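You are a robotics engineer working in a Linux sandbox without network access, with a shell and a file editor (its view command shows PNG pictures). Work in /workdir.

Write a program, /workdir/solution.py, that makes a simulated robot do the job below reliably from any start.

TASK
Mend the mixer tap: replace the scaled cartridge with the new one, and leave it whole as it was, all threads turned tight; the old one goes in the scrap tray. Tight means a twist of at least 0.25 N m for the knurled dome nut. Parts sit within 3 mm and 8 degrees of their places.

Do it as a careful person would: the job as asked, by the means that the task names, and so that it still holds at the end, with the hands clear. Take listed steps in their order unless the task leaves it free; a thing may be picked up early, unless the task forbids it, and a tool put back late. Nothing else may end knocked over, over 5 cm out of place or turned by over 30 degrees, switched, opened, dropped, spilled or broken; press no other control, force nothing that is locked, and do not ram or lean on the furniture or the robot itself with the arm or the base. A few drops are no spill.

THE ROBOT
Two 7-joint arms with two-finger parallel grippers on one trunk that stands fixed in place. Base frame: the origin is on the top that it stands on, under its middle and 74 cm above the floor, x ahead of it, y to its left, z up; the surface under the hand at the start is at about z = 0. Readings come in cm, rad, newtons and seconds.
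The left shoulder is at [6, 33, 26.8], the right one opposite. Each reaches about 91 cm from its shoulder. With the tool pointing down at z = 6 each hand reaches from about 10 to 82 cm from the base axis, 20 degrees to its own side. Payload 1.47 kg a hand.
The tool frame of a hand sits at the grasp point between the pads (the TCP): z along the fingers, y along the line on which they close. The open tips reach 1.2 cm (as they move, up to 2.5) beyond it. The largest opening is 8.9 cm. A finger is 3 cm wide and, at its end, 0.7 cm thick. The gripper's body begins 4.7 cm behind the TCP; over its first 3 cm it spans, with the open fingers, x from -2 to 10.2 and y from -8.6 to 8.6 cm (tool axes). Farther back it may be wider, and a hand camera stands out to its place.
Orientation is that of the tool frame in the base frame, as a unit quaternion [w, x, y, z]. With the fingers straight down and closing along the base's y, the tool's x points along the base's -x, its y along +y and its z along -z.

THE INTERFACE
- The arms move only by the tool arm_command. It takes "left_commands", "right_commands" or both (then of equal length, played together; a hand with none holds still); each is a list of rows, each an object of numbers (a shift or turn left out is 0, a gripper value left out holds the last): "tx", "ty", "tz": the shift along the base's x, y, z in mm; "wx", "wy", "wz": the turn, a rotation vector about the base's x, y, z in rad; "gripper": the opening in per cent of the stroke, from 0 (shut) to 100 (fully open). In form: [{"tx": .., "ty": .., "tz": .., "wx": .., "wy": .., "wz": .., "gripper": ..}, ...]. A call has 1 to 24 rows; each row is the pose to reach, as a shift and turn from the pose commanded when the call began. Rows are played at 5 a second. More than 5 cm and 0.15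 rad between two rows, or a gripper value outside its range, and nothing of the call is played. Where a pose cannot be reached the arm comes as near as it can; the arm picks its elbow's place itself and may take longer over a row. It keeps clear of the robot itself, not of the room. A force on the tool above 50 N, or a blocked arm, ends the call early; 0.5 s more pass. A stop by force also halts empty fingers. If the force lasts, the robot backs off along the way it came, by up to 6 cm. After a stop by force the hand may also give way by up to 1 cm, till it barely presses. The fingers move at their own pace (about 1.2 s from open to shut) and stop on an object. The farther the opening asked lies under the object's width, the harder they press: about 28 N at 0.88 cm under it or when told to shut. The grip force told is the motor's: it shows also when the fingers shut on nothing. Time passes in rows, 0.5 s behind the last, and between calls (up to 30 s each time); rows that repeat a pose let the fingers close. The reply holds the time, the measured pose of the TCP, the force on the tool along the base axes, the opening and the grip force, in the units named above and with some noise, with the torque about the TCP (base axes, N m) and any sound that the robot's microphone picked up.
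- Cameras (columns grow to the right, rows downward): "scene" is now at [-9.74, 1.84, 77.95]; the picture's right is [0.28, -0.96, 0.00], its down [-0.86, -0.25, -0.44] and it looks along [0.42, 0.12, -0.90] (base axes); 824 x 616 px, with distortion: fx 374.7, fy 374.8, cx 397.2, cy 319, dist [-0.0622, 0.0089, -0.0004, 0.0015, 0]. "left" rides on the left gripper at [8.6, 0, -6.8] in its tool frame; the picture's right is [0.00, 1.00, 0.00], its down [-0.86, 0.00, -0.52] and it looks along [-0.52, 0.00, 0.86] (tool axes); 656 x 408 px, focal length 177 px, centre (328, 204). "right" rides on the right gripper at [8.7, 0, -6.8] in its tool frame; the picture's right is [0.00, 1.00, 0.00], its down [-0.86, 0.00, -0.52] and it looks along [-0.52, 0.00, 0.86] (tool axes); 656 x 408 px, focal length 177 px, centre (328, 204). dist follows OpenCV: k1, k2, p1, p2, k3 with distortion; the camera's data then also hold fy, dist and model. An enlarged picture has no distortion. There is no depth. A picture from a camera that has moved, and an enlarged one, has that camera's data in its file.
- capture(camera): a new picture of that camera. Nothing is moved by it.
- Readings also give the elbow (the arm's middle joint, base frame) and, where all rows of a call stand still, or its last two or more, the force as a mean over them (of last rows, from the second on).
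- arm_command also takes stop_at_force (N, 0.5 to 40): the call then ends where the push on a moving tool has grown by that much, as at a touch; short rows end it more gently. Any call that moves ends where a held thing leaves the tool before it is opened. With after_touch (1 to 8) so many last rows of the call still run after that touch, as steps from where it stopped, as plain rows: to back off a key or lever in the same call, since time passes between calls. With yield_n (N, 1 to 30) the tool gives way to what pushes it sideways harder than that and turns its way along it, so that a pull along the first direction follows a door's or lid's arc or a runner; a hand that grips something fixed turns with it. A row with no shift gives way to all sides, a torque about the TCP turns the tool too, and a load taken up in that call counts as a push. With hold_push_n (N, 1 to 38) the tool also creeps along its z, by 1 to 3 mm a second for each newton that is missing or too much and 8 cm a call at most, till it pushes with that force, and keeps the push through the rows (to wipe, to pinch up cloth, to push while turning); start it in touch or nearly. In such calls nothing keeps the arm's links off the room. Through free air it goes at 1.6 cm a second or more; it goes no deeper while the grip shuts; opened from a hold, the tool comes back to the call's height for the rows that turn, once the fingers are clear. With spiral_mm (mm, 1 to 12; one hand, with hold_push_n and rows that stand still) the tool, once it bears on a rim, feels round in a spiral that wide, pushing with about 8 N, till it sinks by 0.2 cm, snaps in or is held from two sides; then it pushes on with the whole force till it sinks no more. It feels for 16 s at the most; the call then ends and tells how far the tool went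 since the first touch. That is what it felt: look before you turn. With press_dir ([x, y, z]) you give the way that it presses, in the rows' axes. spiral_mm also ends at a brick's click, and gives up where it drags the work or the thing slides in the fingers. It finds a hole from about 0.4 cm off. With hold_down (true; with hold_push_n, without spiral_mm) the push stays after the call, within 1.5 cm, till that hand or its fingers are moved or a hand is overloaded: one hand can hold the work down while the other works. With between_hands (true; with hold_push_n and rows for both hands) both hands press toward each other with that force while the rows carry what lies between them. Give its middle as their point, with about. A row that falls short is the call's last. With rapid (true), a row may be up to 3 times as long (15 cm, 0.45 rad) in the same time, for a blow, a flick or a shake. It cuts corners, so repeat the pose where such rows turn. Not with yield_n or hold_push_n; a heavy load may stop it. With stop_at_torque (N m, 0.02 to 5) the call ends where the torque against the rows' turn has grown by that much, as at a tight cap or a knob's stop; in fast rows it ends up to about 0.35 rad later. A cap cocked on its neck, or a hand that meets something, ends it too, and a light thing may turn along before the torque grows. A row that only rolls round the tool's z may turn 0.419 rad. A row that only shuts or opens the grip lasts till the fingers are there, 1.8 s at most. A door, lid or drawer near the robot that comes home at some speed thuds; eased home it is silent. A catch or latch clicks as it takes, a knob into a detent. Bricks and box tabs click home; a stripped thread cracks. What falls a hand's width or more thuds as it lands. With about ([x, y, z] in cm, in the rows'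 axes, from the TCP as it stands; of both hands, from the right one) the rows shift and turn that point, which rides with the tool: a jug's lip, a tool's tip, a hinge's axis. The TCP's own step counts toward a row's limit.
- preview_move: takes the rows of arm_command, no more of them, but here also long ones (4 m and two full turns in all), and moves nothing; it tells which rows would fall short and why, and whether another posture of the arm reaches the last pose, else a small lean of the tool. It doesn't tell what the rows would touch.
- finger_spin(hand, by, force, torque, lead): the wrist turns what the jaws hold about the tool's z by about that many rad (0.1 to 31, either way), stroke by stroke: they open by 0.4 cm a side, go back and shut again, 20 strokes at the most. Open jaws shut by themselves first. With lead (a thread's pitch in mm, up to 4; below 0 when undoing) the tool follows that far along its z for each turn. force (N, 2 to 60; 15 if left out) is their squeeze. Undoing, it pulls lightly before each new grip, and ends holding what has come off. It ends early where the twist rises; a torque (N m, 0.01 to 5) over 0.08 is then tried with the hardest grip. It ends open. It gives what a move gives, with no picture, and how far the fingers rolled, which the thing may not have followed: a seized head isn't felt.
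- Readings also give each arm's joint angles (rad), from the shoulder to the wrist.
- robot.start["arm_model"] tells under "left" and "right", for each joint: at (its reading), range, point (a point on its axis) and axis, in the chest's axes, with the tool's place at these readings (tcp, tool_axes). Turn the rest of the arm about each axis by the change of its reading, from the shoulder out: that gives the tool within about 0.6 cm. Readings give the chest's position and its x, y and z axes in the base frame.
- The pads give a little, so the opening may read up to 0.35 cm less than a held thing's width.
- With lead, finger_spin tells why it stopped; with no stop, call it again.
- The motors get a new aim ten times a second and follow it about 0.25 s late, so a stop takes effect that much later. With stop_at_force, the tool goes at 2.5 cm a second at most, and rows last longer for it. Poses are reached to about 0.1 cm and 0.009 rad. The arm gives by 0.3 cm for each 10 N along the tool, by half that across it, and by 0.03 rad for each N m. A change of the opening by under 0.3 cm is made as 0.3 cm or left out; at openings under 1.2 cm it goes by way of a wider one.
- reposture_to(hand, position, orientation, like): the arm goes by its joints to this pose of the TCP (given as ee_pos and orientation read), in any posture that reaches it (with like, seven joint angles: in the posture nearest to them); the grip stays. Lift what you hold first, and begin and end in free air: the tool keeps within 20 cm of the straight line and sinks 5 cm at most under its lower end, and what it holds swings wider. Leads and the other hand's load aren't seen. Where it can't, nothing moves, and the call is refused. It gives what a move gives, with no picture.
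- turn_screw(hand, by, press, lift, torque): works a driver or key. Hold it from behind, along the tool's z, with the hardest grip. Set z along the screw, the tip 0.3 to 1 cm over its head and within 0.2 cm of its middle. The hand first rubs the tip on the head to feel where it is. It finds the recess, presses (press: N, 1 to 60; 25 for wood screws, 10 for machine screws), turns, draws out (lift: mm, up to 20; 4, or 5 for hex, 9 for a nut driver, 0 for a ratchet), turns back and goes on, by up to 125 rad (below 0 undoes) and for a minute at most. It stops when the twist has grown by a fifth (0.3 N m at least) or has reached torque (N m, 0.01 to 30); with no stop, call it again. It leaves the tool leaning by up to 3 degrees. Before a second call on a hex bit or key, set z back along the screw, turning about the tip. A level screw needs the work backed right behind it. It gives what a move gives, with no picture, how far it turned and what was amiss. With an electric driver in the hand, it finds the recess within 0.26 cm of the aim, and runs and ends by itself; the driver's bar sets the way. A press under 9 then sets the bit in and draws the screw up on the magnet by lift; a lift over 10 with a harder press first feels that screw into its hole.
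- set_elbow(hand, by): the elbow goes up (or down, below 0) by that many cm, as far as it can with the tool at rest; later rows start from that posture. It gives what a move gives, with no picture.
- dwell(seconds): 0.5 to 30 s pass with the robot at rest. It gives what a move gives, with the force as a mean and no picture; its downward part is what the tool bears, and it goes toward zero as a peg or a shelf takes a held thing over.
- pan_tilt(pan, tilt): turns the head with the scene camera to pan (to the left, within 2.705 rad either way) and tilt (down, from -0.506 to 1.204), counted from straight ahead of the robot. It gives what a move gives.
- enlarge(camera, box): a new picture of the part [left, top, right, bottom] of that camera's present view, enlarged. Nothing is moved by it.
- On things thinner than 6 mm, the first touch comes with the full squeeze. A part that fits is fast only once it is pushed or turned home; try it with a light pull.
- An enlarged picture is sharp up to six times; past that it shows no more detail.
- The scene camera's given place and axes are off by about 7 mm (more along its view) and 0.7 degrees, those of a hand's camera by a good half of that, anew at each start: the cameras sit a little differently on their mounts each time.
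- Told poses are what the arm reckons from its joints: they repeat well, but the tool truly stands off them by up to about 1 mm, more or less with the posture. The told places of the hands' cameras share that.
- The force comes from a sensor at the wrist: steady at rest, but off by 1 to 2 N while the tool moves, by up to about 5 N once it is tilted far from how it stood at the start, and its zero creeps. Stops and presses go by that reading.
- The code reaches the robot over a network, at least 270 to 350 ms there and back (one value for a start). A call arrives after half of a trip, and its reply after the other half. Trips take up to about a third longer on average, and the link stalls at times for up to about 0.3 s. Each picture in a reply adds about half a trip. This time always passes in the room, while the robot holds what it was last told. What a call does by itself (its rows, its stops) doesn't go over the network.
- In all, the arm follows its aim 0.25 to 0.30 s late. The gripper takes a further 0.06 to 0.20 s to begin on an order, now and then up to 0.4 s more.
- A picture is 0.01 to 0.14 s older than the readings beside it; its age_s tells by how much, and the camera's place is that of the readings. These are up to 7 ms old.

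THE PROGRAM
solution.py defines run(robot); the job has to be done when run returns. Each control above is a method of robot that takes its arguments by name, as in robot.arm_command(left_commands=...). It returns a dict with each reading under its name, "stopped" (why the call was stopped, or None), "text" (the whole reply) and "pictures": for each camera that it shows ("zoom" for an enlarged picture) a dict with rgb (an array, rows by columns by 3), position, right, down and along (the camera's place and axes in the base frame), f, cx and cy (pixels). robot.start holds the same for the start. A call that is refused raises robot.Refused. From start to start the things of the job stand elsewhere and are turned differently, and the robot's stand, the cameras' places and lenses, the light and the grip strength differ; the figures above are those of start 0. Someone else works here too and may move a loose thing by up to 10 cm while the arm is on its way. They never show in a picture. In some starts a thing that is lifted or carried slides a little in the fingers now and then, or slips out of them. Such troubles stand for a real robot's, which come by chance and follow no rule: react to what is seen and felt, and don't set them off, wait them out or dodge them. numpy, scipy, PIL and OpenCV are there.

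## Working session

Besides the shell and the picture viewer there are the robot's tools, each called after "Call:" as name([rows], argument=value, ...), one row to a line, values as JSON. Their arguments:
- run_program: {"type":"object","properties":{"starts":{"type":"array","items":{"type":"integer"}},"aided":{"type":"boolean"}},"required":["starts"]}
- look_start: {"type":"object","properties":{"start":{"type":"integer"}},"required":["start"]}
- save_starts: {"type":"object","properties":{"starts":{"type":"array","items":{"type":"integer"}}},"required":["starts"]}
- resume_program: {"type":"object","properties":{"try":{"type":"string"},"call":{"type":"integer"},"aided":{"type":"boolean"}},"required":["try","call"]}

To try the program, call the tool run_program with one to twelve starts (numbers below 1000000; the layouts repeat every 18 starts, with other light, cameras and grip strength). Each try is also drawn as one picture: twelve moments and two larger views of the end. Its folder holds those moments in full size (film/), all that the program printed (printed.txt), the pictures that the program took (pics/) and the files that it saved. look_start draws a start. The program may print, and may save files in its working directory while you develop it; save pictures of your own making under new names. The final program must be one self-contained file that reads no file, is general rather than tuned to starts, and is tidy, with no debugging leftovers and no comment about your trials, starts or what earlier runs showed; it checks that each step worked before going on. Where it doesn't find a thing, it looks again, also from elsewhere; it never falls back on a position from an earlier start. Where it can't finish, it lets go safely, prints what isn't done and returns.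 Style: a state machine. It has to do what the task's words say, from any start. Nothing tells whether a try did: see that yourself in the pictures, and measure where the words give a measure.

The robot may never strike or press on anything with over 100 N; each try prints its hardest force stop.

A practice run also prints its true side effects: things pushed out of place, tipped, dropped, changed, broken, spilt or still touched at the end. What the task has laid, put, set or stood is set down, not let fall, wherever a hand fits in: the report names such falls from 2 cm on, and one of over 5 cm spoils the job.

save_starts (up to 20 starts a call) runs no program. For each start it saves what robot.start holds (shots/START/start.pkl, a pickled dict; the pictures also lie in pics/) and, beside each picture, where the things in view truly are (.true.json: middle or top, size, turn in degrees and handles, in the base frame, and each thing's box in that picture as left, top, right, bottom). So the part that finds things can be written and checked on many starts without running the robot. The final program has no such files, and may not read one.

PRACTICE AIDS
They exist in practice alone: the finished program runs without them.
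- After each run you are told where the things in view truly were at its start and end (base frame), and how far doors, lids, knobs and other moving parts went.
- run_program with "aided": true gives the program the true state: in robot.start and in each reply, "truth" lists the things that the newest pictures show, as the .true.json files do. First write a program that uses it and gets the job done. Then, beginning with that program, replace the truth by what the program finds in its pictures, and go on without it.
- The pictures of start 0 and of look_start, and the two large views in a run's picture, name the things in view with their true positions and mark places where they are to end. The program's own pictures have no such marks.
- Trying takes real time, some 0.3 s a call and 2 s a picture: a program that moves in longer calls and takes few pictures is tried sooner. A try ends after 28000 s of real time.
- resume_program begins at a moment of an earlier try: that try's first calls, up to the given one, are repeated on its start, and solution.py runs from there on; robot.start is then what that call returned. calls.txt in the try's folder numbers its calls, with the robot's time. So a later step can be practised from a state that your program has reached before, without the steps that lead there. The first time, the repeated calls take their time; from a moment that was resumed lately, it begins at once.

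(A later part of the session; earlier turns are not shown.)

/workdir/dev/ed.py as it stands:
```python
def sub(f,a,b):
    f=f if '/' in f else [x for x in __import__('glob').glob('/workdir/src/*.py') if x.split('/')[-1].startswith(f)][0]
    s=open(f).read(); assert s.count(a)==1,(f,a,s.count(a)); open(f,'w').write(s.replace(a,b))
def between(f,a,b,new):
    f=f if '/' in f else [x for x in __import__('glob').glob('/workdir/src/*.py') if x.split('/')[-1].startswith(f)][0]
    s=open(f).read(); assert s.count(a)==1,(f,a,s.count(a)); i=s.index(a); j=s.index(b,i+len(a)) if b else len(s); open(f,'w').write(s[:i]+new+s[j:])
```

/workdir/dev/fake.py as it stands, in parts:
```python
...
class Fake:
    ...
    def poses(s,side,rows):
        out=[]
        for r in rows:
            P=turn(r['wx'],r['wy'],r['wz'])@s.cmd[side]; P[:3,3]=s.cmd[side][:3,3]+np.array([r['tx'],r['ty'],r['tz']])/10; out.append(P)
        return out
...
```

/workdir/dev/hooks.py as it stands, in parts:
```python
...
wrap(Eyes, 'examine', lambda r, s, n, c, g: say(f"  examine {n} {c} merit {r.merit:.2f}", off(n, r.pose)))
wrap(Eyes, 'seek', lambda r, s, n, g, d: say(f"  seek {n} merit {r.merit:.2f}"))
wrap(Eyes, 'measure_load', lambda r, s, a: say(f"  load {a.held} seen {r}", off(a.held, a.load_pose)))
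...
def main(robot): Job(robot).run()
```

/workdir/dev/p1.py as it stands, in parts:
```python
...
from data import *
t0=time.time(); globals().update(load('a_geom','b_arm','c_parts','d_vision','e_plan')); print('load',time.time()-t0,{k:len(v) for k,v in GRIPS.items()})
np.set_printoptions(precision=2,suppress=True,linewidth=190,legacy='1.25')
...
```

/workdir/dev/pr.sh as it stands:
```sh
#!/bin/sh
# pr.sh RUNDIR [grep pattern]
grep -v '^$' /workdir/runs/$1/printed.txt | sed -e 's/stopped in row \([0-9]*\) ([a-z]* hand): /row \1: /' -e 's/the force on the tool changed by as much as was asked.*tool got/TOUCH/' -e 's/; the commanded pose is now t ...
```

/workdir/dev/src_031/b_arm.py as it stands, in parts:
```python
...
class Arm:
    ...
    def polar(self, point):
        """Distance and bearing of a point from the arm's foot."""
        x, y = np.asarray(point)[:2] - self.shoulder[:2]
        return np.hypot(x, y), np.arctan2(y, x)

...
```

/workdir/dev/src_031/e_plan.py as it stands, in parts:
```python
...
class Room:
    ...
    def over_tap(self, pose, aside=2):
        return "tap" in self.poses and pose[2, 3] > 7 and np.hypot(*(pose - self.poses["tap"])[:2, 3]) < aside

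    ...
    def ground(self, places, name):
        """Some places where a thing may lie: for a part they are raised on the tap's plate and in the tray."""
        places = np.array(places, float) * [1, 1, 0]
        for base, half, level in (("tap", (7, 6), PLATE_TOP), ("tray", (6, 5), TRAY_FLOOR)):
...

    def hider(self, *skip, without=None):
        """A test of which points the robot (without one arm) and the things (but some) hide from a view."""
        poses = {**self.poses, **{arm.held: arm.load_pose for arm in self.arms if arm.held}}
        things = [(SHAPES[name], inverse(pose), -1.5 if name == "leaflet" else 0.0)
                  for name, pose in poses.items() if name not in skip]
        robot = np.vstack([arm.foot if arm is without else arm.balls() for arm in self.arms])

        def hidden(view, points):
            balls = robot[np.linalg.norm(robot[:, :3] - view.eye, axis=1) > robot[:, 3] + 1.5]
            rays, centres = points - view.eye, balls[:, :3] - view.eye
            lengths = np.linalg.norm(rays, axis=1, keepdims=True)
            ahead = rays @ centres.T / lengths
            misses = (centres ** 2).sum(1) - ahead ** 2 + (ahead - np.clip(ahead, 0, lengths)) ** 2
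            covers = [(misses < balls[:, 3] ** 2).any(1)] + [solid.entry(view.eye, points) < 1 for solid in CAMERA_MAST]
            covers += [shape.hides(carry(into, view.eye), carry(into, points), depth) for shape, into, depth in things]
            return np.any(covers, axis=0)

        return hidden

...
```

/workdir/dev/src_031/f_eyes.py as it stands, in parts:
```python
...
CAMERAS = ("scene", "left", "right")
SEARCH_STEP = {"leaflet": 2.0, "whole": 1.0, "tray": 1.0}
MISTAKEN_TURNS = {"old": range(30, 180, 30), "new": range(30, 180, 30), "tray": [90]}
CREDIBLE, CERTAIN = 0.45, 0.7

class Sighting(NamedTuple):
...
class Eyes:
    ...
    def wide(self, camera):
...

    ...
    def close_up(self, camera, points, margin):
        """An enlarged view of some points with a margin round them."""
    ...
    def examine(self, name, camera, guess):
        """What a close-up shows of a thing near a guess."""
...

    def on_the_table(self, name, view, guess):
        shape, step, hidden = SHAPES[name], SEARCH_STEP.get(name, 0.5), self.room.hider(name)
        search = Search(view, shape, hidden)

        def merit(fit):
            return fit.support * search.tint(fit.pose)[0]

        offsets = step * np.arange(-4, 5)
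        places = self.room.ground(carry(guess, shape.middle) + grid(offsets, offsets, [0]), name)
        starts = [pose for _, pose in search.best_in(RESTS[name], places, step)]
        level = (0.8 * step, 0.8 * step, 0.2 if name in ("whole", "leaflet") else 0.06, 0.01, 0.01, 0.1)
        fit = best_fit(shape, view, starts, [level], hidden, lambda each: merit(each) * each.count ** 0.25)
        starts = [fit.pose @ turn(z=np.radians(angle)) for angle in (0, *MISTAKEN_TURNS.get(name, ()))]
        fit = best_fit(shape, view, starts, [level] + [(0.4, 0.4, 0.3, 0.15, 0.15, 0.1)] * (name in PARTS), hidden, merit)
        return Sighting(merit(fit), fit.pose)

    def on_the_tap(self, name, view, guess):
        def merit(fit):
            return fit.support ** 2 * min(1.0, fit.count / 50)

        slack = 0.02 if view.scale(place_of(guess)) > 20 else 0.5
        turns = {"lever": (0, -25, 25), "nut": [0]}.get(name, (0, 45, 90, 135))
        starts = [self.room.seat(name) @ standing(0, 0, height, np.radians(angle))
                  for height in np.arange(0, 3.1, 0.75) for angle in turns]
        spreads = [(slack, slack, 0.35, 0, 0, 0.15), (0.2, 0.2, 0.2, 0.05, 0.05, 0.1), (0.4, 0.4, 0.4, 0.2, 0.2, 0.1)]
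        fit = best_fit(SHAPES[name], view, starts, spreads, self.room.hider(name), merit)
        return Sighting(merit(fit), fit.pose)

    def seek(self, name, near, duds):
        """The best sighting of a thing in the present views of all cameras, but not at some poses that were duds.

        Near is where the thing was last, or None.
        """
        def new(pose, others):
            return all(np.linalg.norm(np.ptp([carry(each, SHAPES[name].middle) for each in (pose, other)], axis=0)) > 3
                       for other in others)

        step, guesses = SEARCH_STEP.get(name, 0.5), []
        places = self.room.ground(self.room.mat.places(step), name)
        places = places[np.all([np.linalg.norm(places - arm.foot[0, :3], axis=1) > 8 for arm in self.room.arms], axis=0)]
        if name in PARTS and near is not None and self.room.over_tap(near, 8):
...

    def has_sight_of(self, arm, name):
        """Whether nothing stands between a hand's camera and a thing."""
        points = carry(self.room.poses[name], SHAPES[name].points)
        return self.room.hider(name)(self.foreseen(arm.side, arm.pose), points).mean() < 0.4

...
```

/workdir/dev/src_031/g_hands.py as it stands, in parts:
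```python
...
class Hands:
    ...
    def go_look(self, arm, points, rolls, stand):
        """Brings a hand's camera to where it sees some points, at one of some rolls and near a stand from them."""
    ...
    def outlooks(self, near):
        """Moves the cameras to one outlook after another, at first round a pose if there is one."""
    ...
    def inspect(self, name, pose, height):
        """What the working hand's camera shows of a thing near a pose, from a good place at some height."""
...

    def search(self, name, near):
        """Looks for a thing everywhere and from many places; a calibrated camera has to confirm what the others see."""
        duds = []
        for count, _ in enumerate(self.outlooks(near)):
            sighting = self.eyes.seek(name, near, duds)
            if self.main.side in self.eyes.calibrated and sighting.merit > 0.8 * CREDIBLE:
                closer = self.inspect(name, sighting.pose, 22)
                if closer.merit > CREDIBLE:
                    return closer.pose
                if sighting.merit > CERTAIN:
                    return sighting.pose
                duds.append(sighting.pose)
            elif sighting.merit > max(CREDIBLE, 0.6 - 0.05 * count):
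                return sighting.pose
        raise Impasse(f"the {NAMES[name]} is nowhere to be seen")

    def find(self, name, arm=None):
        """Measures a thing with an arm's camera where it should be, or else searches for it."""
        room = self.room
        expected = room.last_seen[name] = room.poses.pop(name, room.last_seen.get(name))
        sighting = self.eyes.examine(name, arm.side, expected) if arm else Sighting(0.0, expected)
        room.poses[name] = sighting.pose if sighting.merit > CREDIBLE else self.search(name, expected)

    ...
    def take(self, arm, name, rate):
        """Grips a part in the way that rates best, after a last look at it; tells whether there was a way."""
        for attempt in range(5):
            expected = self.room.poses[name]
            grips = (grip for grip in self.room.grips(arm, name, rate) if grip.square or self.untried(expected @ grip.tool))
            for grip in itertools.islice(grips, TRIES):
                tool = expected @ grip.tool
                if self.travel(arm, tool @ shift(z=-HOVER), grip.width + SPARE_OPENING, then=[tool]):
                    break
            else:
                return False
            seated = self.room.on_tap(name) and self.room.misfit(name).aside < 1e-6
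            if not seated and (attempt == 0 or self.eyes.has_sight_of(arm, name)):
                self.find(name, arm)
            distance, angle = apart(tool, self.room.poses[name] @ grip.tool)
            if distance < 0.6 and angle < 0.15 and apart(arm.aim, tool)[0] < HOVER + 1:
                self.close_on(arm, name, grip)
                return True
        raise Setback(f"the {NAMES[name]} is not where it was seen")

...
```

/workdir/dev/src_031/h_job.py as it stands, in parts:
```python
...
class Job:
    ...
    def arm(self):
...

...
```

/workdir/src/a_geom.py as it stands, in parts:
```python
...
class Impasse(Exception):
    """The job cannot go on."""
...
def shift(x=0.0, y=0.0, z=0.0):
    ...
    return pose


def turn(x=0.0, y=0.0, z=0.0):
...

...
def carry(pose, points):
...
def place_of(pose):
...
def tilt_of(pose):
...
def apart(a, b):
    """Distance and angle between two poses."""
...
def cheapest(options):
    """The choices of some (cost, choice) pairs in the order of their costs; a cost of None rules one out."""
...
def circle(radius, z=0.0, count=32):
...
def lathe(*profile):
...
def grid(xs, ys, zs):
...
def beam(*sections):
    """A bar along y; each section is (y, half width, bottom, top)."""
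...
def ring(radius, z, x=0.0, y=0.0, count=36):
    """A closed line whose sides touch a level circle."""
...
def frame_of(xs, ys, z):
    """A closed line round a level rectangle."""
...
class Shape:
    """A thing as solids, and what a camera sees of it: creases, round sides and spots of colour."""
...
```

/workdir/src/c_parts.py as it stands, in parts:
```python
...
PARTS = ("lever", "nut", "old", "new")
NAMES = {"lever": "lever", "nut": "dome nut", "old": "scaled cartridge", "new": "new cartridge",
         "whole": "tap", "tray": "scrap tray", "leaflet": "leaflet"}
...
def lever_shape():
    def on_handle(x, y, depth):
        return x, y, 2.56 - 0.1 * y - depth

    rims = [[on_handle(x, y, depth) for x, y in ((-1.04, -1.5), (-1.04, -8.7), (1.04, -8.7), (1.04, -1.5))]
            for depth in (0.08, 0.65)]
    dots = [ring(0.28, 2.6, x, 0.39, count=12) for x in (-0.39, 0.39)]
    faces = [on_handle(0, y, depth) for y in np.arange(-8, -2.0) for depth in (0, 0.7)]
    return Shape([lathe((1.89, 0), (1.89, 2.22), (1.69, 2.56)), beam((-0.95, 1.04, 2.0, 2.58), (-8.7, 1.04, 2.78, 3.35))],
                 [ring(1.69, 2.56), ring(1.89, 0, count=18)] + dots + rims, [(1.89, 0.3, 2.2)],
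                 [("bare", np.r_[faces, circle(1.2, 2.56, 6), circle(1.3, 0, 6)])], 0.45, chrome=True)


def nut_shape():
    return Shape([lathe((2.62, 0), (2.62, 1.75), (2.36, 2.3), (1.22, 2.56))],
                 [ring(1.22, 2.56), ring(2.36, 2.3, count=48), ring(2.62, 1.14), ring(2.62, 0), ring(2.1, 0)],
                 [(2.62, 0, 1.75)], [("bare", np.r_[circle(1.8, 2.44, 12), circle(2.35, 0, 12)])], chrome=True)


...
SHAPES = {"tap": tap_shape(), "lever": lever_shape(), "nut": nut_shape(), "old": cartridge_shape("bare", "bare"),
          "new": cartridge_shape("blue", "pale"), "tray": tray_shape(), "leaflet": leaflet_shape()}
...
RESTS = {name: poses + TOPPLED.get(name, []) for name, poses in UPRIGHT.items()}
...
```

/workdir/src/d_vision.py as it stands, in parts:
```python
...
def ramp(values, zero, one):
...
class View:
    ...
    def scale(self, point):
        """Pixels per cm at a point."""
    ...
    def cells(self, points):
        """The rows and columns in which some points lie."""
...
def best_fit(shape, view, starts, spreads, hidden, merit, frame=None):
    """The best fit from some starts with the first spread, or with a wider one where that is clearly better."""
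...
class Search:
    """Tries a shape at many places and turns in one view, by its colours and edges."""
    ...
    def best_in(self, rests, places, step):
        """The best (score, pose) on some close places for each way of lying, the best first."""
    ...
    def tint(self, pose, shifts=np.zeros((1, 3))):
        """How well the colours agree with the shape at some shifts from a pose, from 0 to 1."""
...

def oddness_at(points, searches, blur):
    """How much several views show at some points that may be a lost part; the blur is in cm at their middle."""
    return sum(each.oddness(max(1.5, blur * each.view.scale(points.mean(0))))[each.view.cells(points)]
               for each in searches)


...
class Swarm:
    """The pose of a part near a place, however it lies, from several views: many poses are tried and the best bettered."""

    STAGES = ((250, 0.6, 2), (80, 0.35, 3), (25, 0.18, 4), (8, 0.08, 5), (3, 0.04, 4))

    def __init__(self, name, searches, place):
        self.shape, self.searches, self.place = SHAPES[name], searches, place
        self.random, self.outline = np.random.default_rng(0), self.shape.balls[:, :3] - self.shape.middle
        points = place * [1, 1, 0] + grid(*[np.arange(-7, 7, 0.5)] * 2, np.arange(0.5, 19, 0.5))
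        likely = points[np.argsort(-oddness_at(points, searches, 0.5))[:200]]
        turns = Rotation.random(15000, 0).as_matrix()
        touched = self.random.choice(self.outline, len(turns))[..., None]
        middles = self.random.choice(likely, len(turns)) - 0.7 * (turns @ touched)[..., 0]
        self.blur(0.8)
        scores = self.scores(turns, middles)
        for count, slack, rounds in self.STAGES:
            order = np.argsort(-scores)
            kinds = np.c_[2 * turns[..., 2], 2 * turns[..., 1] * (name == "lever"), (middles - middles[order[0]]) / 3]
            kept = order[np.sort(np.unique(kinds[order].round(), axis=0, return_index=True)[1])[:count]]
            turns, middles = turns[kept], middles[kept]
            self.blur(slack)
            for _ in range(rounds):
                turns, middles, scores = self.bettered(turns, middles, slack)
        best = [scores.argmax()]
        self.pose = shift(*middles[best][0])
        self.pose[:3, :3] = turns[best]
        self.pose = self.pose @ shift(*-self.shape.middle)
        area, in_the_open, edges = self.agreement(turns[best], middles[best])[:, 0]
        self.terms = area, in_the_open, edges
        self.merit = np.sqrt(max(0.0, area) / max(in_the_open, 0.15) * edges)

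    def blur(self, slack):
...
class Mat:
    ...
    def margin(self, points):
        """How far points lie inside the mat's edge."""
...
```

View /workdir/dev/m.png

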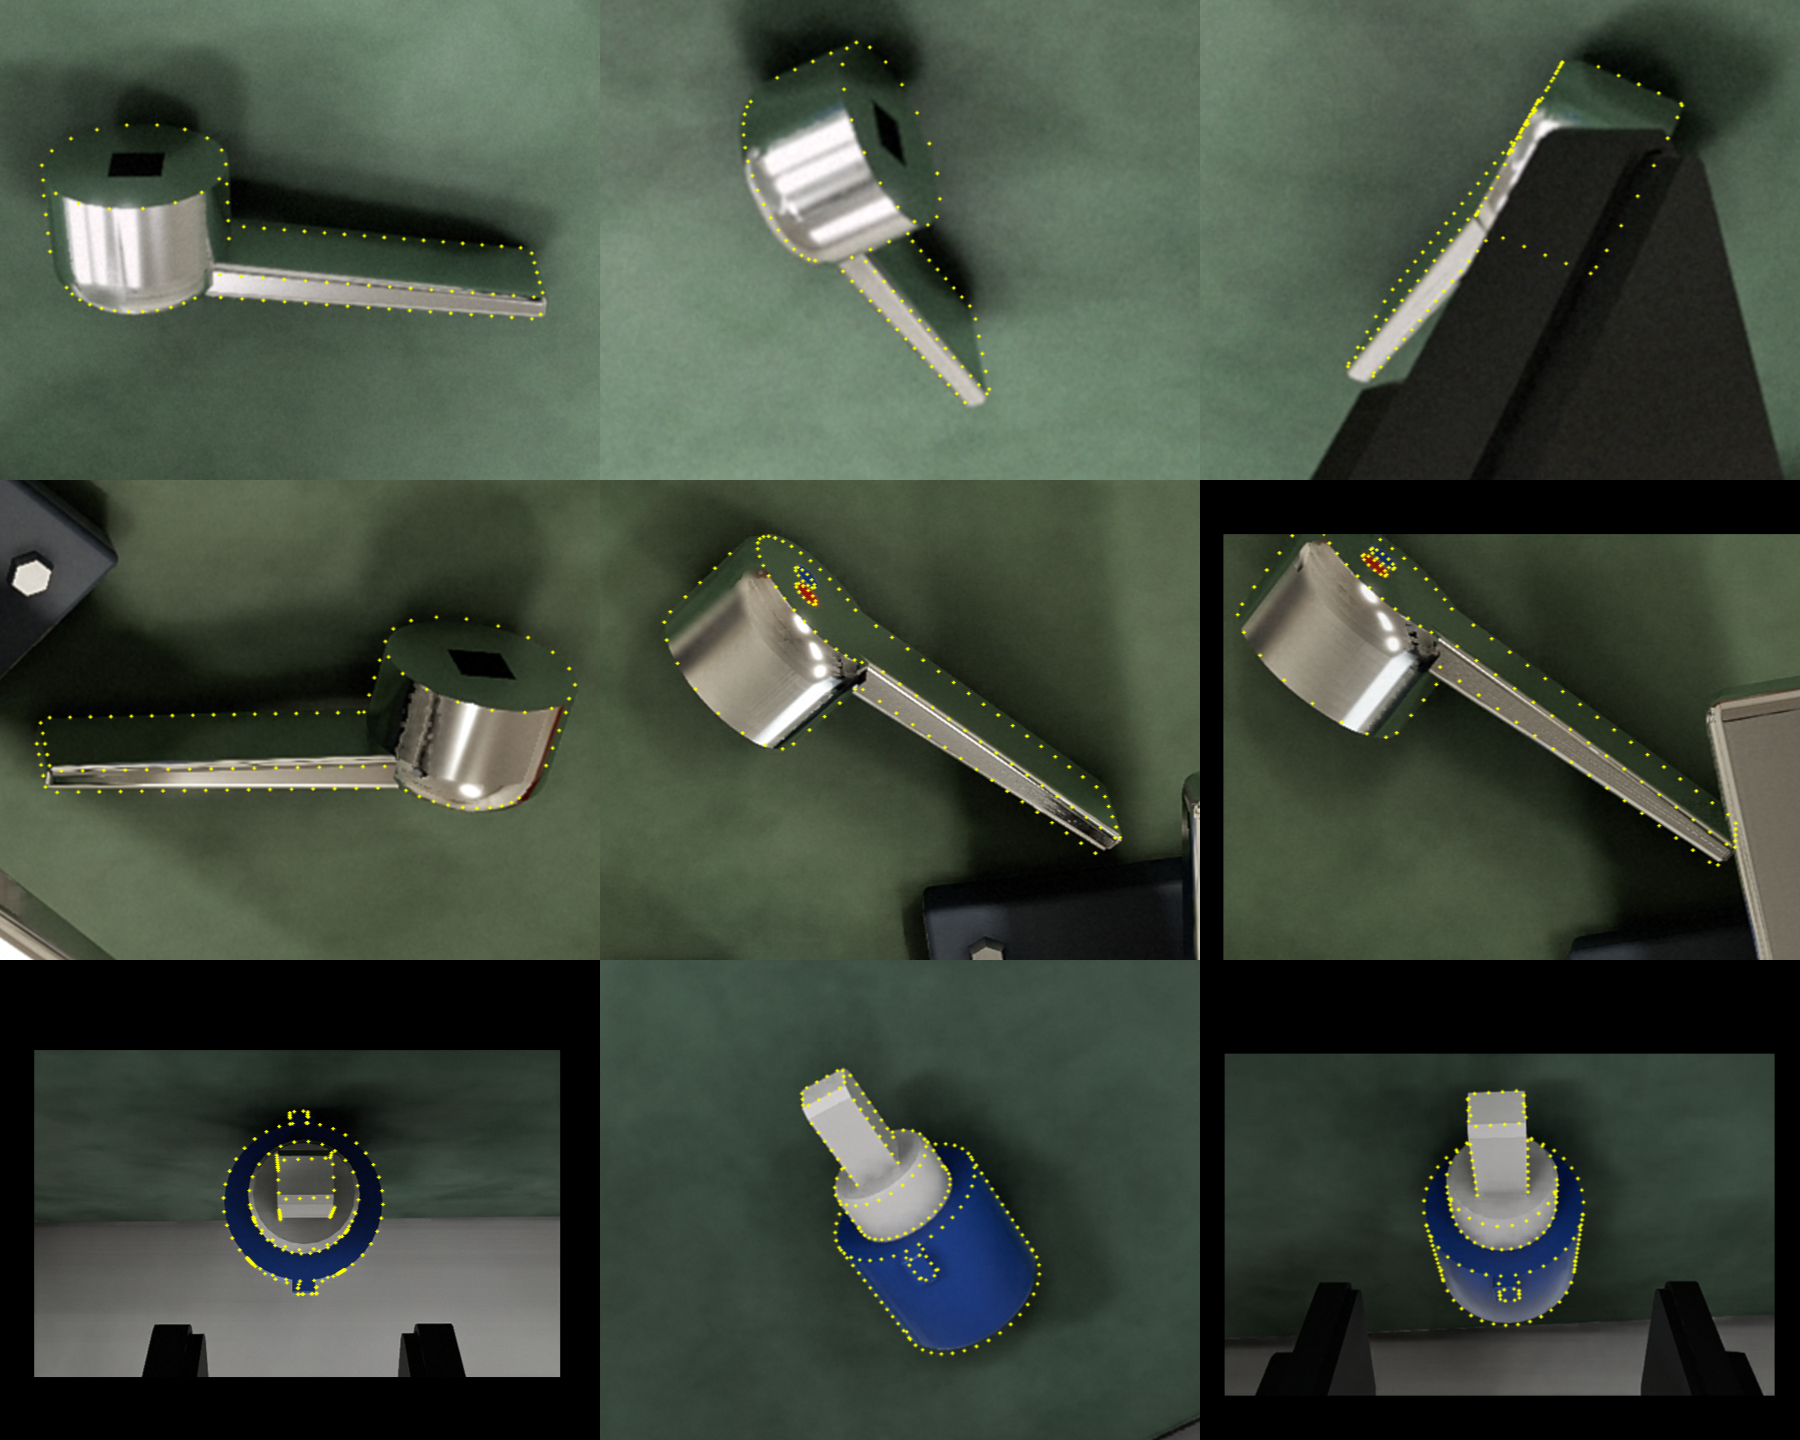

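```bash
cd /workdir/dev; python - <<'E'
from ed import *
between('c_parts','    rims = [[on_handle','def nut_shape','''    rims = [[on_handle(-1.04, -1.5, root), on_handle(-1.04, -8.7, tip), on_handle(1.04, -8.7, tip),
             on_handle(1.04, -1.5, root)] for root, tip in ((0.08, 0.08), (0.92, 0.57))]
    dots = [ring(0.28, 2.6, x, 0.39, count=12) for x in (-0.39, 0.39)]
    socket = frame_of((-0.54, 0.54), (-0.54, 0.54), 0)
    faces = [on_handle(0, y, depth) for y in np.arange(-8, -2.0) for depth in (0, 0.95 + 0.04 * y)]
    return Shape([lathe((1.89, 0), (1.89, 2.22), (1.69, 2.56)),
                  beam((-0.95, 1.04, 1.71, 2.58), (-8.7, 1.04, 2.86, 3.35))],
                 [ring(1.69, 2.56), ring(1.89, 0, count=18), socket] + dots + rims, [(1.89, 0.3, 2.2)],
                 [("bare", np.r_[faces, circle(1.2, 2.56, 6), circle(1.3, 0, 6)])], 0.45, chrome=True)


''')
sub('d_vision','((250, 0.6, 2), (80, 0.35, 3), (25, 0.18, 4), (8, 0.08, 5), (3, 0.04, 4))','((250, 0.6, 2), (80, 0.35, 3), (25, 0.18, 5), (10, 0.09, 8), (4, 0.04, 6))')
sub('d_vision','''        self.merit = np.sqrt(max(0.0, area) / max(in_the_open, 0.15) * edges)
''','''        self.merit = edges * ramp(area / max(in_the_open, 0.1), 0.1, 0.4) * (0.9 if self.shape.chrome else 1.15)
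''')
between('f_eyes','    def on_the_table(self','    def has_sight_of','''    def on_the_table(self, name, view, guess):
        shape, step, hidden = SHAPES[name], SEARCH_STEP.get(name, 0.5), self.room.hider(name)
        search = Search(view, shape, hidden)

        def merit(fit):
            return fit.support * search.tint(fit.pose)[0]

        offsets = step * np.arange(-4, 5)
        places = self.room.ground(carry(guess, shape.middle) + grid(offsets, offsets, [0]), name)
        starts = [pose for _, pose in search.best_in(RESTS[name], places, step)]
        level = (0.8 * step, 0.8 * step, 0.2 if name in ("whole", "leaflet") else 0.06, 0.01, 0.01, 0.1)
        fit = best_fit(shape, view, starts, [level], hidden, lambda each: merit(each) * each.count ** 0.25)
        starts = [fit.pose @ turn(z=np.radians(angle)) for angle in (0, *MISTAKEN_TURNS.get(name, ()))]
        spreads = [level] + [(0.4, 0.4, 0.3, 0.15, 0.15, 0.1)] * (name in PARTS)
        fit = best_fit(shape, view, starts, spreads, hidden, merit)
        return Sighting(merit(fit) ** (2 if shape.chrome else 1), fit.pose)

    def on_the_tap(self, name, view, guess):
        def merit(fit):
            return fit.support ** 2 * min(1.0, fit.count / 50)

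        slack, seat = 0.02 if view.scale(place_of(guess)) > 20 else 0.5, self.room.seat(name)
        bases = [seat @ shift(z=height) for height in np.arange(0, 3.1, 0.75)]
        bases += [guess] * (apart(guess, seat)[0] > 0.8)
        turns = np.radians({"lever": (0, -25, 25), "nut": [0]}.get(name, (0, 45, 90, 135)))
        spreads = [(slack, slack, 0.35, 0, 0, 0.15), (0.2, 0.2, 0.2, 0.05, 0.05, 0.1), (0.4, 0.4, 0.4, 0.2, 0.2, 0.1)]
        starts = [base @ turn(z=angle) for base in bases for angle in turns]
        fit = best_fit(SHAPES[name], view, starts, spreads, self.room.hider(name), merit)
        return Sighting(merit(fit), fit.pose)

    def seek(self, name, near):
        """The best sighting of a thing in the present views of all cameras; near is where it was last, or None."""
        step, guesses = SEARCH_STEP.get(name, 0.5), []
        places = self.room.ground(self.room.open_mat(step), name)
        if name in PARTS and near is not None and self.room.over_tap(near, 8):
            guesses += [(-2.0, (side, self.room.seat(name))) for side in self.calibrated]
        for camera in CAMERAS:
            search = Search(self.wide(camera), SHAPES[name], self.room.hider(name))
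            trust = 0.1 * (camera in self.calibrated) - 0.05 * (camera == "scene")
            guesses += [(-score - trust, (camera, pose))
                        for score, pose in search.guesses(RESTS[name], places, step, 5) if score > 0.25]
        best = Sighting(0.0, np.eye(4))
        for camera, pose in cheapest(guesses)[:4]:
            best = max(best, self.examine(name, camera, pose), key=lambda sighting: sighting.merit)
            if best.merit > CERTAIN:
                break
        return best

    def scan(self, name, view):
        """A search for a part in what a view shows of the table."""
        hidden = self.room.hider(name)
        return Search(view, SHAPES[name], lambda _, points: hidden(view, points) | (self.room.mat.margin(points) == 0))

    def oddest(self, scans, tried):
        """The place, but for some, where several scans show most of what may be a lost part; or None."""
        around_tap = carry(self.room.poses["tap"], grid(np.arange(-6, 7), np.arange(-12, 7), np.arange(4, 19, 1.5)))
        places = np.r_[self.room.open_mat(0.5) + [0, 0, 2], around_tap]
        for place in tried:
            places = places[np.linalg.norm((places - place)[:, :2], axis=1) > 5]
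        oddness = sum(scan.oddness(3.0)[scan.view.cells(places)] for scan in scans) - 0.02 * places[:, 2]
        return places[oddness.argmax()] if oddness.max() > 0.3 else None

''')
between('d_vision','def oddness_at','WAYS = ','')
sub('d_vision','''        likely = points[np.argsort(-oddness_at(points, searches, 0.5))[:200]]
''','''        oddness = sum(each.oddness(0.5 * each.view.scale(place))[each.view.cells(points)] for each in searches)
        likely = points[np.argsort(-oddness)[:200]]
''')
sub('e_plan','''    def hider(self''','''    def open_mat(self, step):
        """Points on the mat, a step apart, but not at the feet of the arms."""
        places = self.mat.places(step)
        return places[np.all([arm.polar(places.T)[0] > 8 for arm in self.arms], axis=0)]

    def hider(self''')
sub('b_arm','''        x, y = np.asarray(point)[:2] - self.shoulder[:2]
''','''        x, y = point[0] - self.shoulder[0], point[1] - self.shoulder[1]
''')
between('g_hands','    def search(self, name, near):','    def find(self','''    def look_round(self, name, place, scans):
        """What the working hand's camera shows of a part near a place from several sides, or else in some scans."""
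        points, closer = place + np.r_[circle(7, count=8), circle(2, count=8)], []
        for roll in (-2.0, 0.0, 2.0):
            if self.go_look(self.main, points, roll + np.array([0, 0.5, -0.5]), [4, 0, 25]):
                closer.append(self.eyes.scan(name, self.eyes.close_up(self.main.side, points, 1.5)))
        searches = (closer + scans[::-1])[:3]
        swarm = Swarm(name, searches, place)
        return Sighting(swarm.merit * (len(searches) > 1), swarm.pose)

    def hunt(self, name, near):
        """Finds a lost part, however it lies: whatever shows that is not accounted for is looked at from all round."""
        sighting, scans, tried = self.eyes.seek(name, near), [], []
        leads = [carry(sighting.pose, SHAPES[name].middle)] * bool(sighting.merit > 0.8 * CREDIBLE)
        if leads and (sighting := self.inspect(name, sighting.pose, 24)).merit > SURE:
            return sighting.pose
        for count, _ in enumerate(self.outlooks(near)):
            scans.append(self.eyes.scan(name, self.eyes.wide(self.main.side)))
            if count == 3:
                leads.append(place_of(self.room.seat("nut")))
            place = leads.pop() if leads else self.eyes.oddest(scans[-4:], tried) if count else None
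            if place is not None:
                sighting = self.look_round(name, place, scans)
                if sighting.merit > CREDIBLE:
                    return sighting.pose
                tried.append(place)
        raise Impasse(f"the {NAMES[name]} is nowhere to be seen")

    def search(self, name, near):
        """Looks for a thing everywhere and from many places."""
        if name in PARTS and self.main.side in self.eyes.calibrated:
            return self.hunt(name, near)
        for count, _ in enumerate(self.outlooks(near)):
            sighting = self.eyes.seek(name, near)
            if sighting.merit > max(CREDIBLE, 0.6 - 0.05 * count):
                return sighting.pose
        raise Impasse(f"the {NAMES[name]} is nowhere to be seen")

''')
sub('f_eyes','CREDIBLE, CERTAIN = 0.45, 0.7','CREDIBLE, SURE, CERTAIN = 0.45, 0.58, 0.7')
sub('g_hands','''            if not seated and (attempt == 0 or self.eyes.has_sight_of(arm, name)):
''','''            if not seated and tilt_of(expected) < 0.45 and (attempt == 0 or (attempt == 1 and self.eyes.has_sight_of(arm, name))):
''')
E
sed -i 's/lambda r, s, n, g, d: say(f"  seek/lambda r, s, n, g: say(f"  seek/' hooks.py
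(timeout 570 python g6.py 022_ 026_ 027_ 029_ 030_start11 030_start12 > /tmp/a.txt 2>&1 &  timeout 570 python g6.py 030_start13 030_start16 030_start17 030_start1_ 030_start2 030_start3 030_start4 030_start6 030_start8 030_start9 > /tmp/b.txt 2>&1; wait); cat /tmp/a.txt /tmp/b.txt | awk '{ if ($0 ~ /BAD/ || $5+0<0.58 || $0 ~ /t90.*lever|lever.*t90/) print }'; grep -c . /tmp/a.txt /tmp/b.txt
```

```text
027_start15_0184_new    n3 t83 m 0.55 [0.29 0.79 0.55] d 0.17 1 6s 
030_start11_0093_lever  n2 t90 m 0.25 [0.03 0.07 0.55] d 0.77 -6 2s BAD
030_start17_0405_nut    n2 t41 m 0.00 [0.01 0.11 0.55] d 0.24 1 3s 
030_start1_0143_old     n3 t90 m 0.55 [0.45 0.56 0.47] d 0.23 1 6s 
030_start2_0187_lever   n2 t22 m 0.57 [0.6  0.67 0.63] d 0.32 1 3s 
030_start3_0128_nut     n3 t112 m 0.53 [0.19 0.27 0.59] d 0.12 0 4s 
030_start4_0099_lever   n3 t90 m 0.62 [0.31 0.41 0.69] d 0.16 0 4s 
030_start6_0054_lever   n3 t90 m 0.68 [0.37 0.39 0.76] d 0.10 4 4s 
030_start8_0230_old     n2 t90 m 0.55 [0.47 0.84 0.48] d 3.10 4 3s BAD
030_start8_0275_old     n3 t0 m 0.57 [0.45 0.49 0.5 ] d 0.10 0 5s 
030_start9_0081_lever   n3 t90 m 0.55 [0.34 0.47 0.61] d 0.31 0 5s 
/tmp/a.txt:20
/tmp/b.txt:24
```

```bash
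cd /workdir; dev/pr.sh 030_start17 'DROP|took|lowered|Setback|RECOV|examine nut|load' | sed -n '4,60p' | cut -c1-150; echo; dev/pr.sh 030_start16 'DROP|took|lowered|Setback|RECOV|examine lever|load|preview' | sed -n '2,24p' | cut -c1-190
```

```text
[70 t112]  left took nut lean 0 roll -0.5 w 5.2 square True
[127 t222] DROP nut [ 2.59 -2.76 17.16] -> [ 19.93 -12.5    1.3 ] (180, [0.0, 2.6], 96)
[131 t222]   examine nut left merit 0.18 at [17.99 10.03  9.45] yaw -0 tilt 0 | err [-19.91  12.53   9.45] -0deg truetilt 180 BAD
[132 t222]   examine nut left merit 0.70 at [37.78 -2.45  2.56] yaw 120 tilt 180 | err [-0.12  0.05 -0.01] -0deg truetilt 180
[136 t232]   examine nut left merit 0.85 at [37.89 -2.49  2.57] yaw 120 tilt 180 | err [-0.01  0.01  0.  ] -0deg truetilt 180
[142 t245]   examine nut left merit 0.26 at [37.76 -2.5   2.61] yaw 120 tilt 180 | err [-0.15  0.    0.04] -0deg truetilt 180
[146 t245]   examine nut scene merit 0.25 at [24.69  3.09  3.37] yaw -85 tilt 113 | err [-14.22   5.58   0.27] -0deg truetilt 180 BAD
[147 t245]   examine nut scene merit 0.26 at [21.29 43.85  2.62] yaw -131 tilt 90 | err [-17.38  47.01  -0.  ] -0deg truetilt 180 BAD
[148 t245]   examine nut right merit 0.39 at [12.64 31.85  2.63] yaw 96 tilt 90 | err [-24.06  34.44  -0.  ] -0deg truetilt 180 BAD
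[149 t245]   examine nut right merit 0.18 at [ -0.55 -30.58   2.62] yaw -44 tilt 90 | err [-39.16 -28.81  -0.  ] -0deg truetilt 180 BAD
[155 t264]   examine nut left merit 0.06 at [10.85 30.94  2.57] yaw 90 tilt 180 | err [-27.05  33.44   0.01] 0deg truetilt 180 BAD
[165 t276]   examine nut left merit 0.84 at [37.92 -2.49  2.57] yaw -30 tilt 180 | err [0.02 0.02 0.  ] -0deg truetilt 180
[169 t284]   examine nut left merit 0.84 at [37.88 -2.5   2.57] yaw -30 tilt 180 | err [-0.02  0.    0.  ] -0deg truetilt 180
[177 t303]  left took nut lean 37 roll -2.0 w 5.25 square False
[187 t321]   load nut seen True at [47.92 36.23 10.08] yaw -10 tilt 82 | err [-0.04  0.06  0.29] 0deg truetilt 82
[190 t327]   lowered nut to [47.94 36.27  2.59] left 0.07
[193 t330]   examine nut left merit 0.08 at [49.22 34.34  2.6 ] yaw -72 tilt 90 | err [ 0.47  3.76 -0.02] -0deg truetilt 180 BAD
[197 t330]   examine nut left merit 0.88 at [47.67 30.35  2.59] yaw -0 tilt 180 | err [-0.03  0.05  0.03] 0deg truetilt 180
[204 t348]   examine nut left merit 0.90 at [47.73 30.36  2.59] yaw -0 tilt 180 | err [0.03 0.06 0.03] 0deg truetilt 180
[208 t357]   examine nut left merit 0.85 at [47.58 30.4   2.58] yaw 0 tilt 180 | err [-0.12  0.1   0.01] -0deg truetilt 180
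[211 t364]  left took nut lean 37 roll 2.1 w 5.28 square False
[221 t383]   load nut seen True at [47.99 36.27 10.05] yaw -167 tilt 79 | err [0.03 0.14 1.18] -0deg truetilt 80 BAD
[224 t389]   lowered nut to [47.94 36.26  2.58] left 0.13
[227 t392]   examine nut left merit 0.12 at [48.91 32.85  2.62] yaw 82 tilt 90 | err [-0.56  3.27  0.01] 0deg truetilt 180 BAD
[231 t392]   examine nut left merit 0.82 at [48.31 29.75  2.58] yaw -15 tilt 180 | err [0.01 0.05 0.02] 0deg truetilt 180
[239 t413]   examine nut left merit 0.90 at [48.32 29.75  2.59] yaw -15 tilt 180 | err [0.02 0.05 0.02] -0deg truetilt 180
[244 t421]   examine nut left merit 0.88 at [48.34 29.86  2.62] yaw -15 tilt 180 | err [0.04 0.16 0.06] 0deg truetilt 180
[247 t428]  left took nut lean 38 roll 1.1 w 5.25 square False
[255 t443]   load nut seen True at [47.96 36.13 10.03] yaw -177 tilt 81 | err [0.01 0.07 1.04] -0deg truetilt 82 BAD
[258 t449]   lowered nut to [47.94 36.26  2.58] left 0.23
[261 t452]   examine nut left merit 0.05 at [49.54 32.58  0.01] yaw -180 tilt 0 | err [0.24 3.28 0.01] 0deg truetilt 180 BAD
[265 t452]   examine nut left merit 0.83 at [49.22 29.31  2.59] yaw -150 tilt 180 | err [-0.08  0.01  0.03] -0deg truetilt 180
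[274 t474]   examine nut left merit 0.95 at [49.24 29.34  2.58] yaw -150 tilt 180 | err [-0.06  0.04  0.02] 0deg truetilt 180
[279 t482]   examine nut left merit 0.81 at [49.24 29.41  2.61] yaw -150 tilt 180 | err [-0.06  0.11  0.05] -0deg truetilt 180
[282 t489]  left took nut lean 37 roll 1.1 w 5.28 square False
[290 t504]   load nut seen True at [47.99 36.21 10.1 ] yaw -8 tilt 80 | err [0.03 0.08 0.72] -0deg truetilt 80 BAD
[293 t510]   lowered nut to [47.94 36.26  2.58] left 0.13
[296 t513]   examine nut left merit 0.11 at [48.34 32.34  0.35] yaw -30 tilt 18 | err [-0.34  2.89 -0.45] 0deg truetilt 180 BAD
[300 t513]   examine nut left merit 0.83 at [48.85 29.41  2.6 ] yaw 105 tilt 180 | err [-0.05  0.11  0.04] -0deg truetilt 180
[309 t535]   examine nut left merit 0.91 at [48.87 29.38  2.59] yaw 105 tilt 180 | err [-0.03  0.08  0.03] 0deg truetilt 180
[314 t543]   examine nut left merit 0.81 at [48.79 29.42  2.6 ] yaw 105 tilt 180 | err [-0.11  0.12  0.03] 0deg truetilt 180
[317 t550]  left took nut lean 37 roll 1.5 w 5.28 square False
[328 t570]   load nut seen True at [47.94 36.2  10.05] yaw 94 tilt 79 | err [-0.02  0.17  1.17] 0deg truetilt 80 BAD
[331 t576]   lowered nut to [47.94 36.26  2.58] left 0.13
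[334 t579]   examine nut left merit 0.05 at [46.08 33.48  2.62] yaw 81 tilt 90 | err [-0.06  4.15  0.  ] 0deg truetilt 180 BAD
[338 t579]   examine nut left merit 0.84 at [47.33 29.3   2.59] yaw -0 tilt 180 | err [0.03 0.1  0.03] -0deg truetilt 180
[347 t600]   examine nut left merit 0.89 at [47.37 29.28  2.59] yaw -0 tilt 180 | err [0.07 0.08 0.03] -0deg truetilt 180
[352 t609]   examine nut left merit 0.78 at [47.29 29.36  2.61] yaw -0 tilt 180 | err [-0.01  0.16  0.05] -0deg truetilt 180
[355 t616]  left took nut lean 38 roll 1.3 w 5.28 square False
[359 t625] Setback the dome nut slipped out of the fingers
[364 t625]   examine nut left merit 0.96 at [59.36 29.5   0.1 ] yaw -0 tilt 0 | err [-0.15  0.01  0.08] 0deg truetilt 0
[370 t638]   examine nut left merit 0.96 at [59.39 29.52  0.03] yaw -0 tilt 0 | err [-0.12  0.02  0.02] -0deg truetilt 0
[374 t646]   examine nut left merit 0.75 at [59.38 29.5   0.04] yaw -0 tilt 0 | err [-0.12  0.    0.04] -0deg truetilt 0
[377 t653]  left took nut lean 38 roll 2.2 w 5.28 square False
[383 t660]   load nut seen True at [32.03 26.98  7.49] yaw -88 tilt 0 | err [0.13 0.08 0.08] -0deg truetilt 0
[386 t666]   lowered nut to [32. 27.  0.] left -0.00
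[389 t669]   examine nut left merit 0.83 at [31.93 27.01  0.03] yaw -90 tilt 0 | err [0.03 0.01 0.02] 0deg truetilt 0

[60 t93] DROP lever [-3.06  3.15 17.29] -> [-4.57 14.55  1.3 ] (176, [-0.8, 3.4], 22)
[64 t93]   examine lever right merit 0.03 at [26.38 15.87 15.53] yaw -35 tilt 0 | err [ -9.49 -16.05  16.33] -12deg truetilt 176 BAD
[65 t93]   examine lever right merit 0.96 at [32.45 25.62  2.7 ] yaw -23 tilt 176 | err [-0.19 -0.    0.82] 0deg truetilt 176 BAD
[70 t108]   examine lever right merit 0.89 at [32.46 25.67  2.71] yaw -23 tilt 176 | err [-0.17  0.05  0.81] 0deg truetilt 176 BAD
[75 t117]   examine lever right merit 0.82 at [32.54 25.65  2.72] yaw -23 tilt 175 | err [-0.1   0.03  0.84] 0deg truetilt 176 BAD
[78 t124]  right took lever lean 3 roll 0.0 w 3.79 square False
[80 t125]    preview: right hand would fall short: row 21, 22, 23, 24 (row 21: joint 4 at its end (1 is at the shoulder); short by 1.8 cm and 0.0 rad; another posture of the arm reaches the 
[81 t125]    preview: right hand would fall short: row 22, 23, 24 (row 22: joint 4 at its end (1 is at the shoulder); short by 5.0 cm and 0.0 rad; another posture of the arm reaches the last
[82 t125]    preview: right hand would fall short: row 18, 19, 20, 21, 22, 23, 24 (row 18: joint 4 at its end (1 is at the shoulder); short by 2.3 cm and 0.087 rad; another posture of the ar
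[83 t125]    preview: right hand would fall short: row 18, 19, 20, 21, 22, 23, 24 (row 18: joint 4 at its end (1 is at the shoulder); short by 1.6 cm and 0.052 rad; no clear posture reaches 
[84 t125]    preview: right hand would fall short: row 19, 20, 21, 22, 23, 24 (row 19: joint 4 at its end (1 is at the shoulder); short by 2.1 cm and 0.07 rad; another posture of the arm rea
[84 t125] Setback there is no way to bring the lever to its place
[91 t134]   load lever seen True at [41.81 10.34 10.78] yaw -39 tilt 180 | err [ 0.03 -0.    0.13] -0deg truetilt 179
[94 t141]   lowered lever to [41.83 10.38  3.35] left -0.59
[97 t144]   examine lever right merit 0.88 at [41.86 10.26  2.75] yaw -39 tilt 176 | err [0.14 0.02 0.86] -0deg truetilt 176 BAD
[102 t150]   examine lever right merit 0.66 at [41.82 10.32  2.71] yaw -39 tilt 176 | err [0.11 0.07 0.83] -0deg truetilt 176 BAD
[105 t156]  right took lever lean 26 roll 0.4 w 3.79 square False
[107 t158]    preview: right hand would fall short: row 6, 22, 23, 24 (row 6: the arm is stretched; short by 4.3 cm and 0.0 rad; another posture of the arm reaches the last pose)
[108 t158]    preview: right hand would fall short: row 22, 23, 24 (row 22: joint 4 at its end (1 is at the shoulder); short by 5.0 cm and 0.0 rad; another posture of the arm reaches the las
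[109 t158]    preview: right hand would fall short: row 6, 22, 23, 24 (row 6: the arm is stretched; short by 4.3 cm and 0.0 rad; no clear posture reaches the last pose from here; it does wit
[110 t158]    preview: right hand would fall short: row 21, 22, 23, 24 (row 21: joint 4 at its end (1 is at the shoulder); short by 1.2 cm and 0.035 rad; no clear posture reaches the last po
[111 t158]    preview: right hand would fall short: row 21, 22, 23, 24 (row 21: joint 4 at its end (1 is at the shoulder); short by 2.4 cm and 0.0 rad; another posture of the arm reaches the
[112 t158]    preview: right hand would fall short: row 5, 22, 23, 24 (row 5: the arm is stretched; short by 1.5 cm and 0.0 rad; no clear posture reaches the last pose from here; it does wit
```

```bash
cd /workdir; for s in 12 2; do dev/pr.sh 030_start$s 'DROP|took|lowered|Setback|RECOV|load' | cut -c1-130; echo; done
```

```text
[48 t76]  right took lever lean 0 roll 0.6 w 3.8 square True
[58 t91] DROP lever [-3.68 -3.1  16.91] -> [-13.37  -0.87   1.3 ] (176, [-0.8, 3.4], 67)
[75 t122]  right took lever lean 19 roll 1.6 w 3.75 square False
[86 t142]   load lever seen True at [30.02 12.75  9.66] yaw -94 tilt 97 | err [0.19 0.08 0.7 ] 0deg truetilt 98 BAD
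[89 t148]   lowered lever to [29.98 12.72  2.15] left -0.17
[110 t187]  right took lever lean 3 roll -0.3 w 3.8 square False
[117 t195]   load lever seen True at [25.3  16.35 10.54] yaw 159 tilt 135 | err [ 0.26 -0.11  0.83] 1deg truetilt 135 BAD
[120 t201]   lowered lever to [25.31 16.35  3.01] left 0.02
[130 t216]  right took lever lean 3 roll -0.0 w 3.8 square False
[136 t223]   load lever seen True at [25.25 16.3  10.45] yaw 158 tilt 135 | err [ 0.2  -0.15  0.75] 0deg truetilt 135 BAD
[139 t229]   lowered lever to [25.31 16.35  3.01] left 0.02
[149 t244]  right took lever lean 3 roll -0.0 w 3.8 square False
[155 t250]   load lever seen True at [25.3  16.29 10.45] yaw 159 tilt 135 | err [ 0.17 -0.17  0.74] -0deg truetilt 135 BAD
[158 t256]   lowered lever to [25.31 16.35  3.01] left 0.02
[169 t272]  right took lever lean 4 roll -0.0 w 3.8 square False
[175 t278]   load lever seen True at [25.36 16.34 10.52] yaw 158 tilt 135 | err [ 0.2  -0.1   0.71] 0deg truetilt 135 BAD
[178 t284]   lowered lever to [25.31 16.35  3.01] left 0.03
[188 t299]  right took lever lean 3 roll -0.0 w 3.8 square False
[195 t306]   load lever seen True at [25.32 16.28 10.55] yaw 159 tilt 135 | err [ 0.17 -0.17  0.74] 1deg truetilt 135 BAD
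[198 t312]   lowered lever to [25.31 16.35  3.01] left 0.04
[201 t315] Setback the lever cannot be got into the right grip
[216 t335]  right took lever lean 3 roll 0.0 w 3.8 square False
[222 t341]   load lever seen True at [25.27 16.3  10.48] yaw 158 tilt 135 | err [ 0.21 -0.14  0.77] 0deg truetilt 135 BAD
[225 t348]   lowered lever to [25.31 16.35  3.01] left 0.03
[236 t364]  right took lever lean 3 roll -0.0 w 3.8 square False
[242 t370]   load lever seen True at [25.33 16.32 10.52] yaw 158 tilt 136 | err [ 0.28 -0.14  0.71] 0deg truetilt 135 BAD
[245 t376]   lowered lever to [25.31 16.35  3.01] left 0.02
[256 t394]  right took lever lean 3 roll 0.0 w 3.8 square False
[262 t400]   load lever seen True at [25.32 16.35 10.52] yaw 158 tilt 135 | err [ 0.26 -0.09  0.71] 0deg truetilt 135 BAD
[265 t406]   lowered lever to [25.31 16.35  3.01] left 0.02
[275 t421]  right took lever lean 3 roll 0.0 w 3.8 square False
[281 t427]   load lever seen True at [25.28 16.24 10.51] yaw 158 tilt 136 | err [ 0.23 -0.23  0.69] 0deg truetilt 135 BAD
[284 t433]   lowered lever to [25.31 16.35  3.01] left 0.02
[296 t449]  right took lever lean 35 roll 0.1 w 3.73 square False
[303 t460]   load lever seen True at [25.3  11.44 15.86] yaw -141 tilt 84 | err [0.81 0.22 0.69] -1deg truetilt 84 BAD
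[306 t465]   lowered lever to [25.26 11.43  8.37] left 0.21
[319 t484]  right took lever lean 22 roll 1.3 w 3.8 square True
[320 t486] RECOVERED lever
[330 t506] DROP lever [-2.22 -1.91 16.82] -> [-54.14 -67.13 -72.7 ] (176, [-74.8, -70.6], -95)

[49 t78]  right took lever lean 0 roll 0.2 w 3.81 square True
[59 t92] DROP lever [ 0.91  3.54 17.28] -> [ 6.21 13.77  1.3 ] (176, [-0.8, 3.4], -24)
[77 t120]  right took lever lean 3 roll -0.1 w 3.81 square False
[86 t132]   load lever seen True at [34.1  16.18 10.07] yaw 2 tilt 112 | err [ 0.17 -0.06  0.48] -1deg truetilt 113 BAD
[89 t138]   lowered lever to [34.08 16.16  2.59] left -0.00
[110 t175]  right took lever lean 49 roll 0.9 w 3.81 square False
[120 t193]   load lever seen True at [34.18 12.6  14.84] yaw -175 tilt 72 | err [0.21 0.09 0.95] -0deg truetilt 72 BAD
[123 t199]   lowered lever to [34.22 12.36  7.41] left 0.04
[147 t244]  right took lever lean 22 roll -2.4 w 3.81 square True
[148 t245] RECOVERED lever
[158 t263] DROP lever [ 0.34  0.51 18.05] -> [17.7  -8.44  1.3 ] (176, [-0.8, 3.4], -176)
[175 t291]  right took lever lean 34 roll 0.5 w 3.81 square False
[182 t301]   load lever seen True at [34.   13.04 15.78] yaw 180 tilt 84 | err [ 0.1  -0.05  0.3 ] -0deg truetilt 84
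[185 t307]   lowered lever to [33.99 12.98  8.37] left -0.02
[196 t324]  right took lever lean 22 roll 0.7 w 3.76 square True
[197 t326] RECOVERED lever
[206 t342] DROP lever [-1.82 -0.06 16.14] -> [-11.7   -9.72   1.3 ] (176, [-0.8, 3.4], -101)
[255 t418] Setback the lever lies where no hand can take it
[269 t440] Setback the lever lies where no hand can take it
[283 t461] Setback the lever lies where no hand can take it
[297 t483] Setback the lever lies where no hand can take it
```

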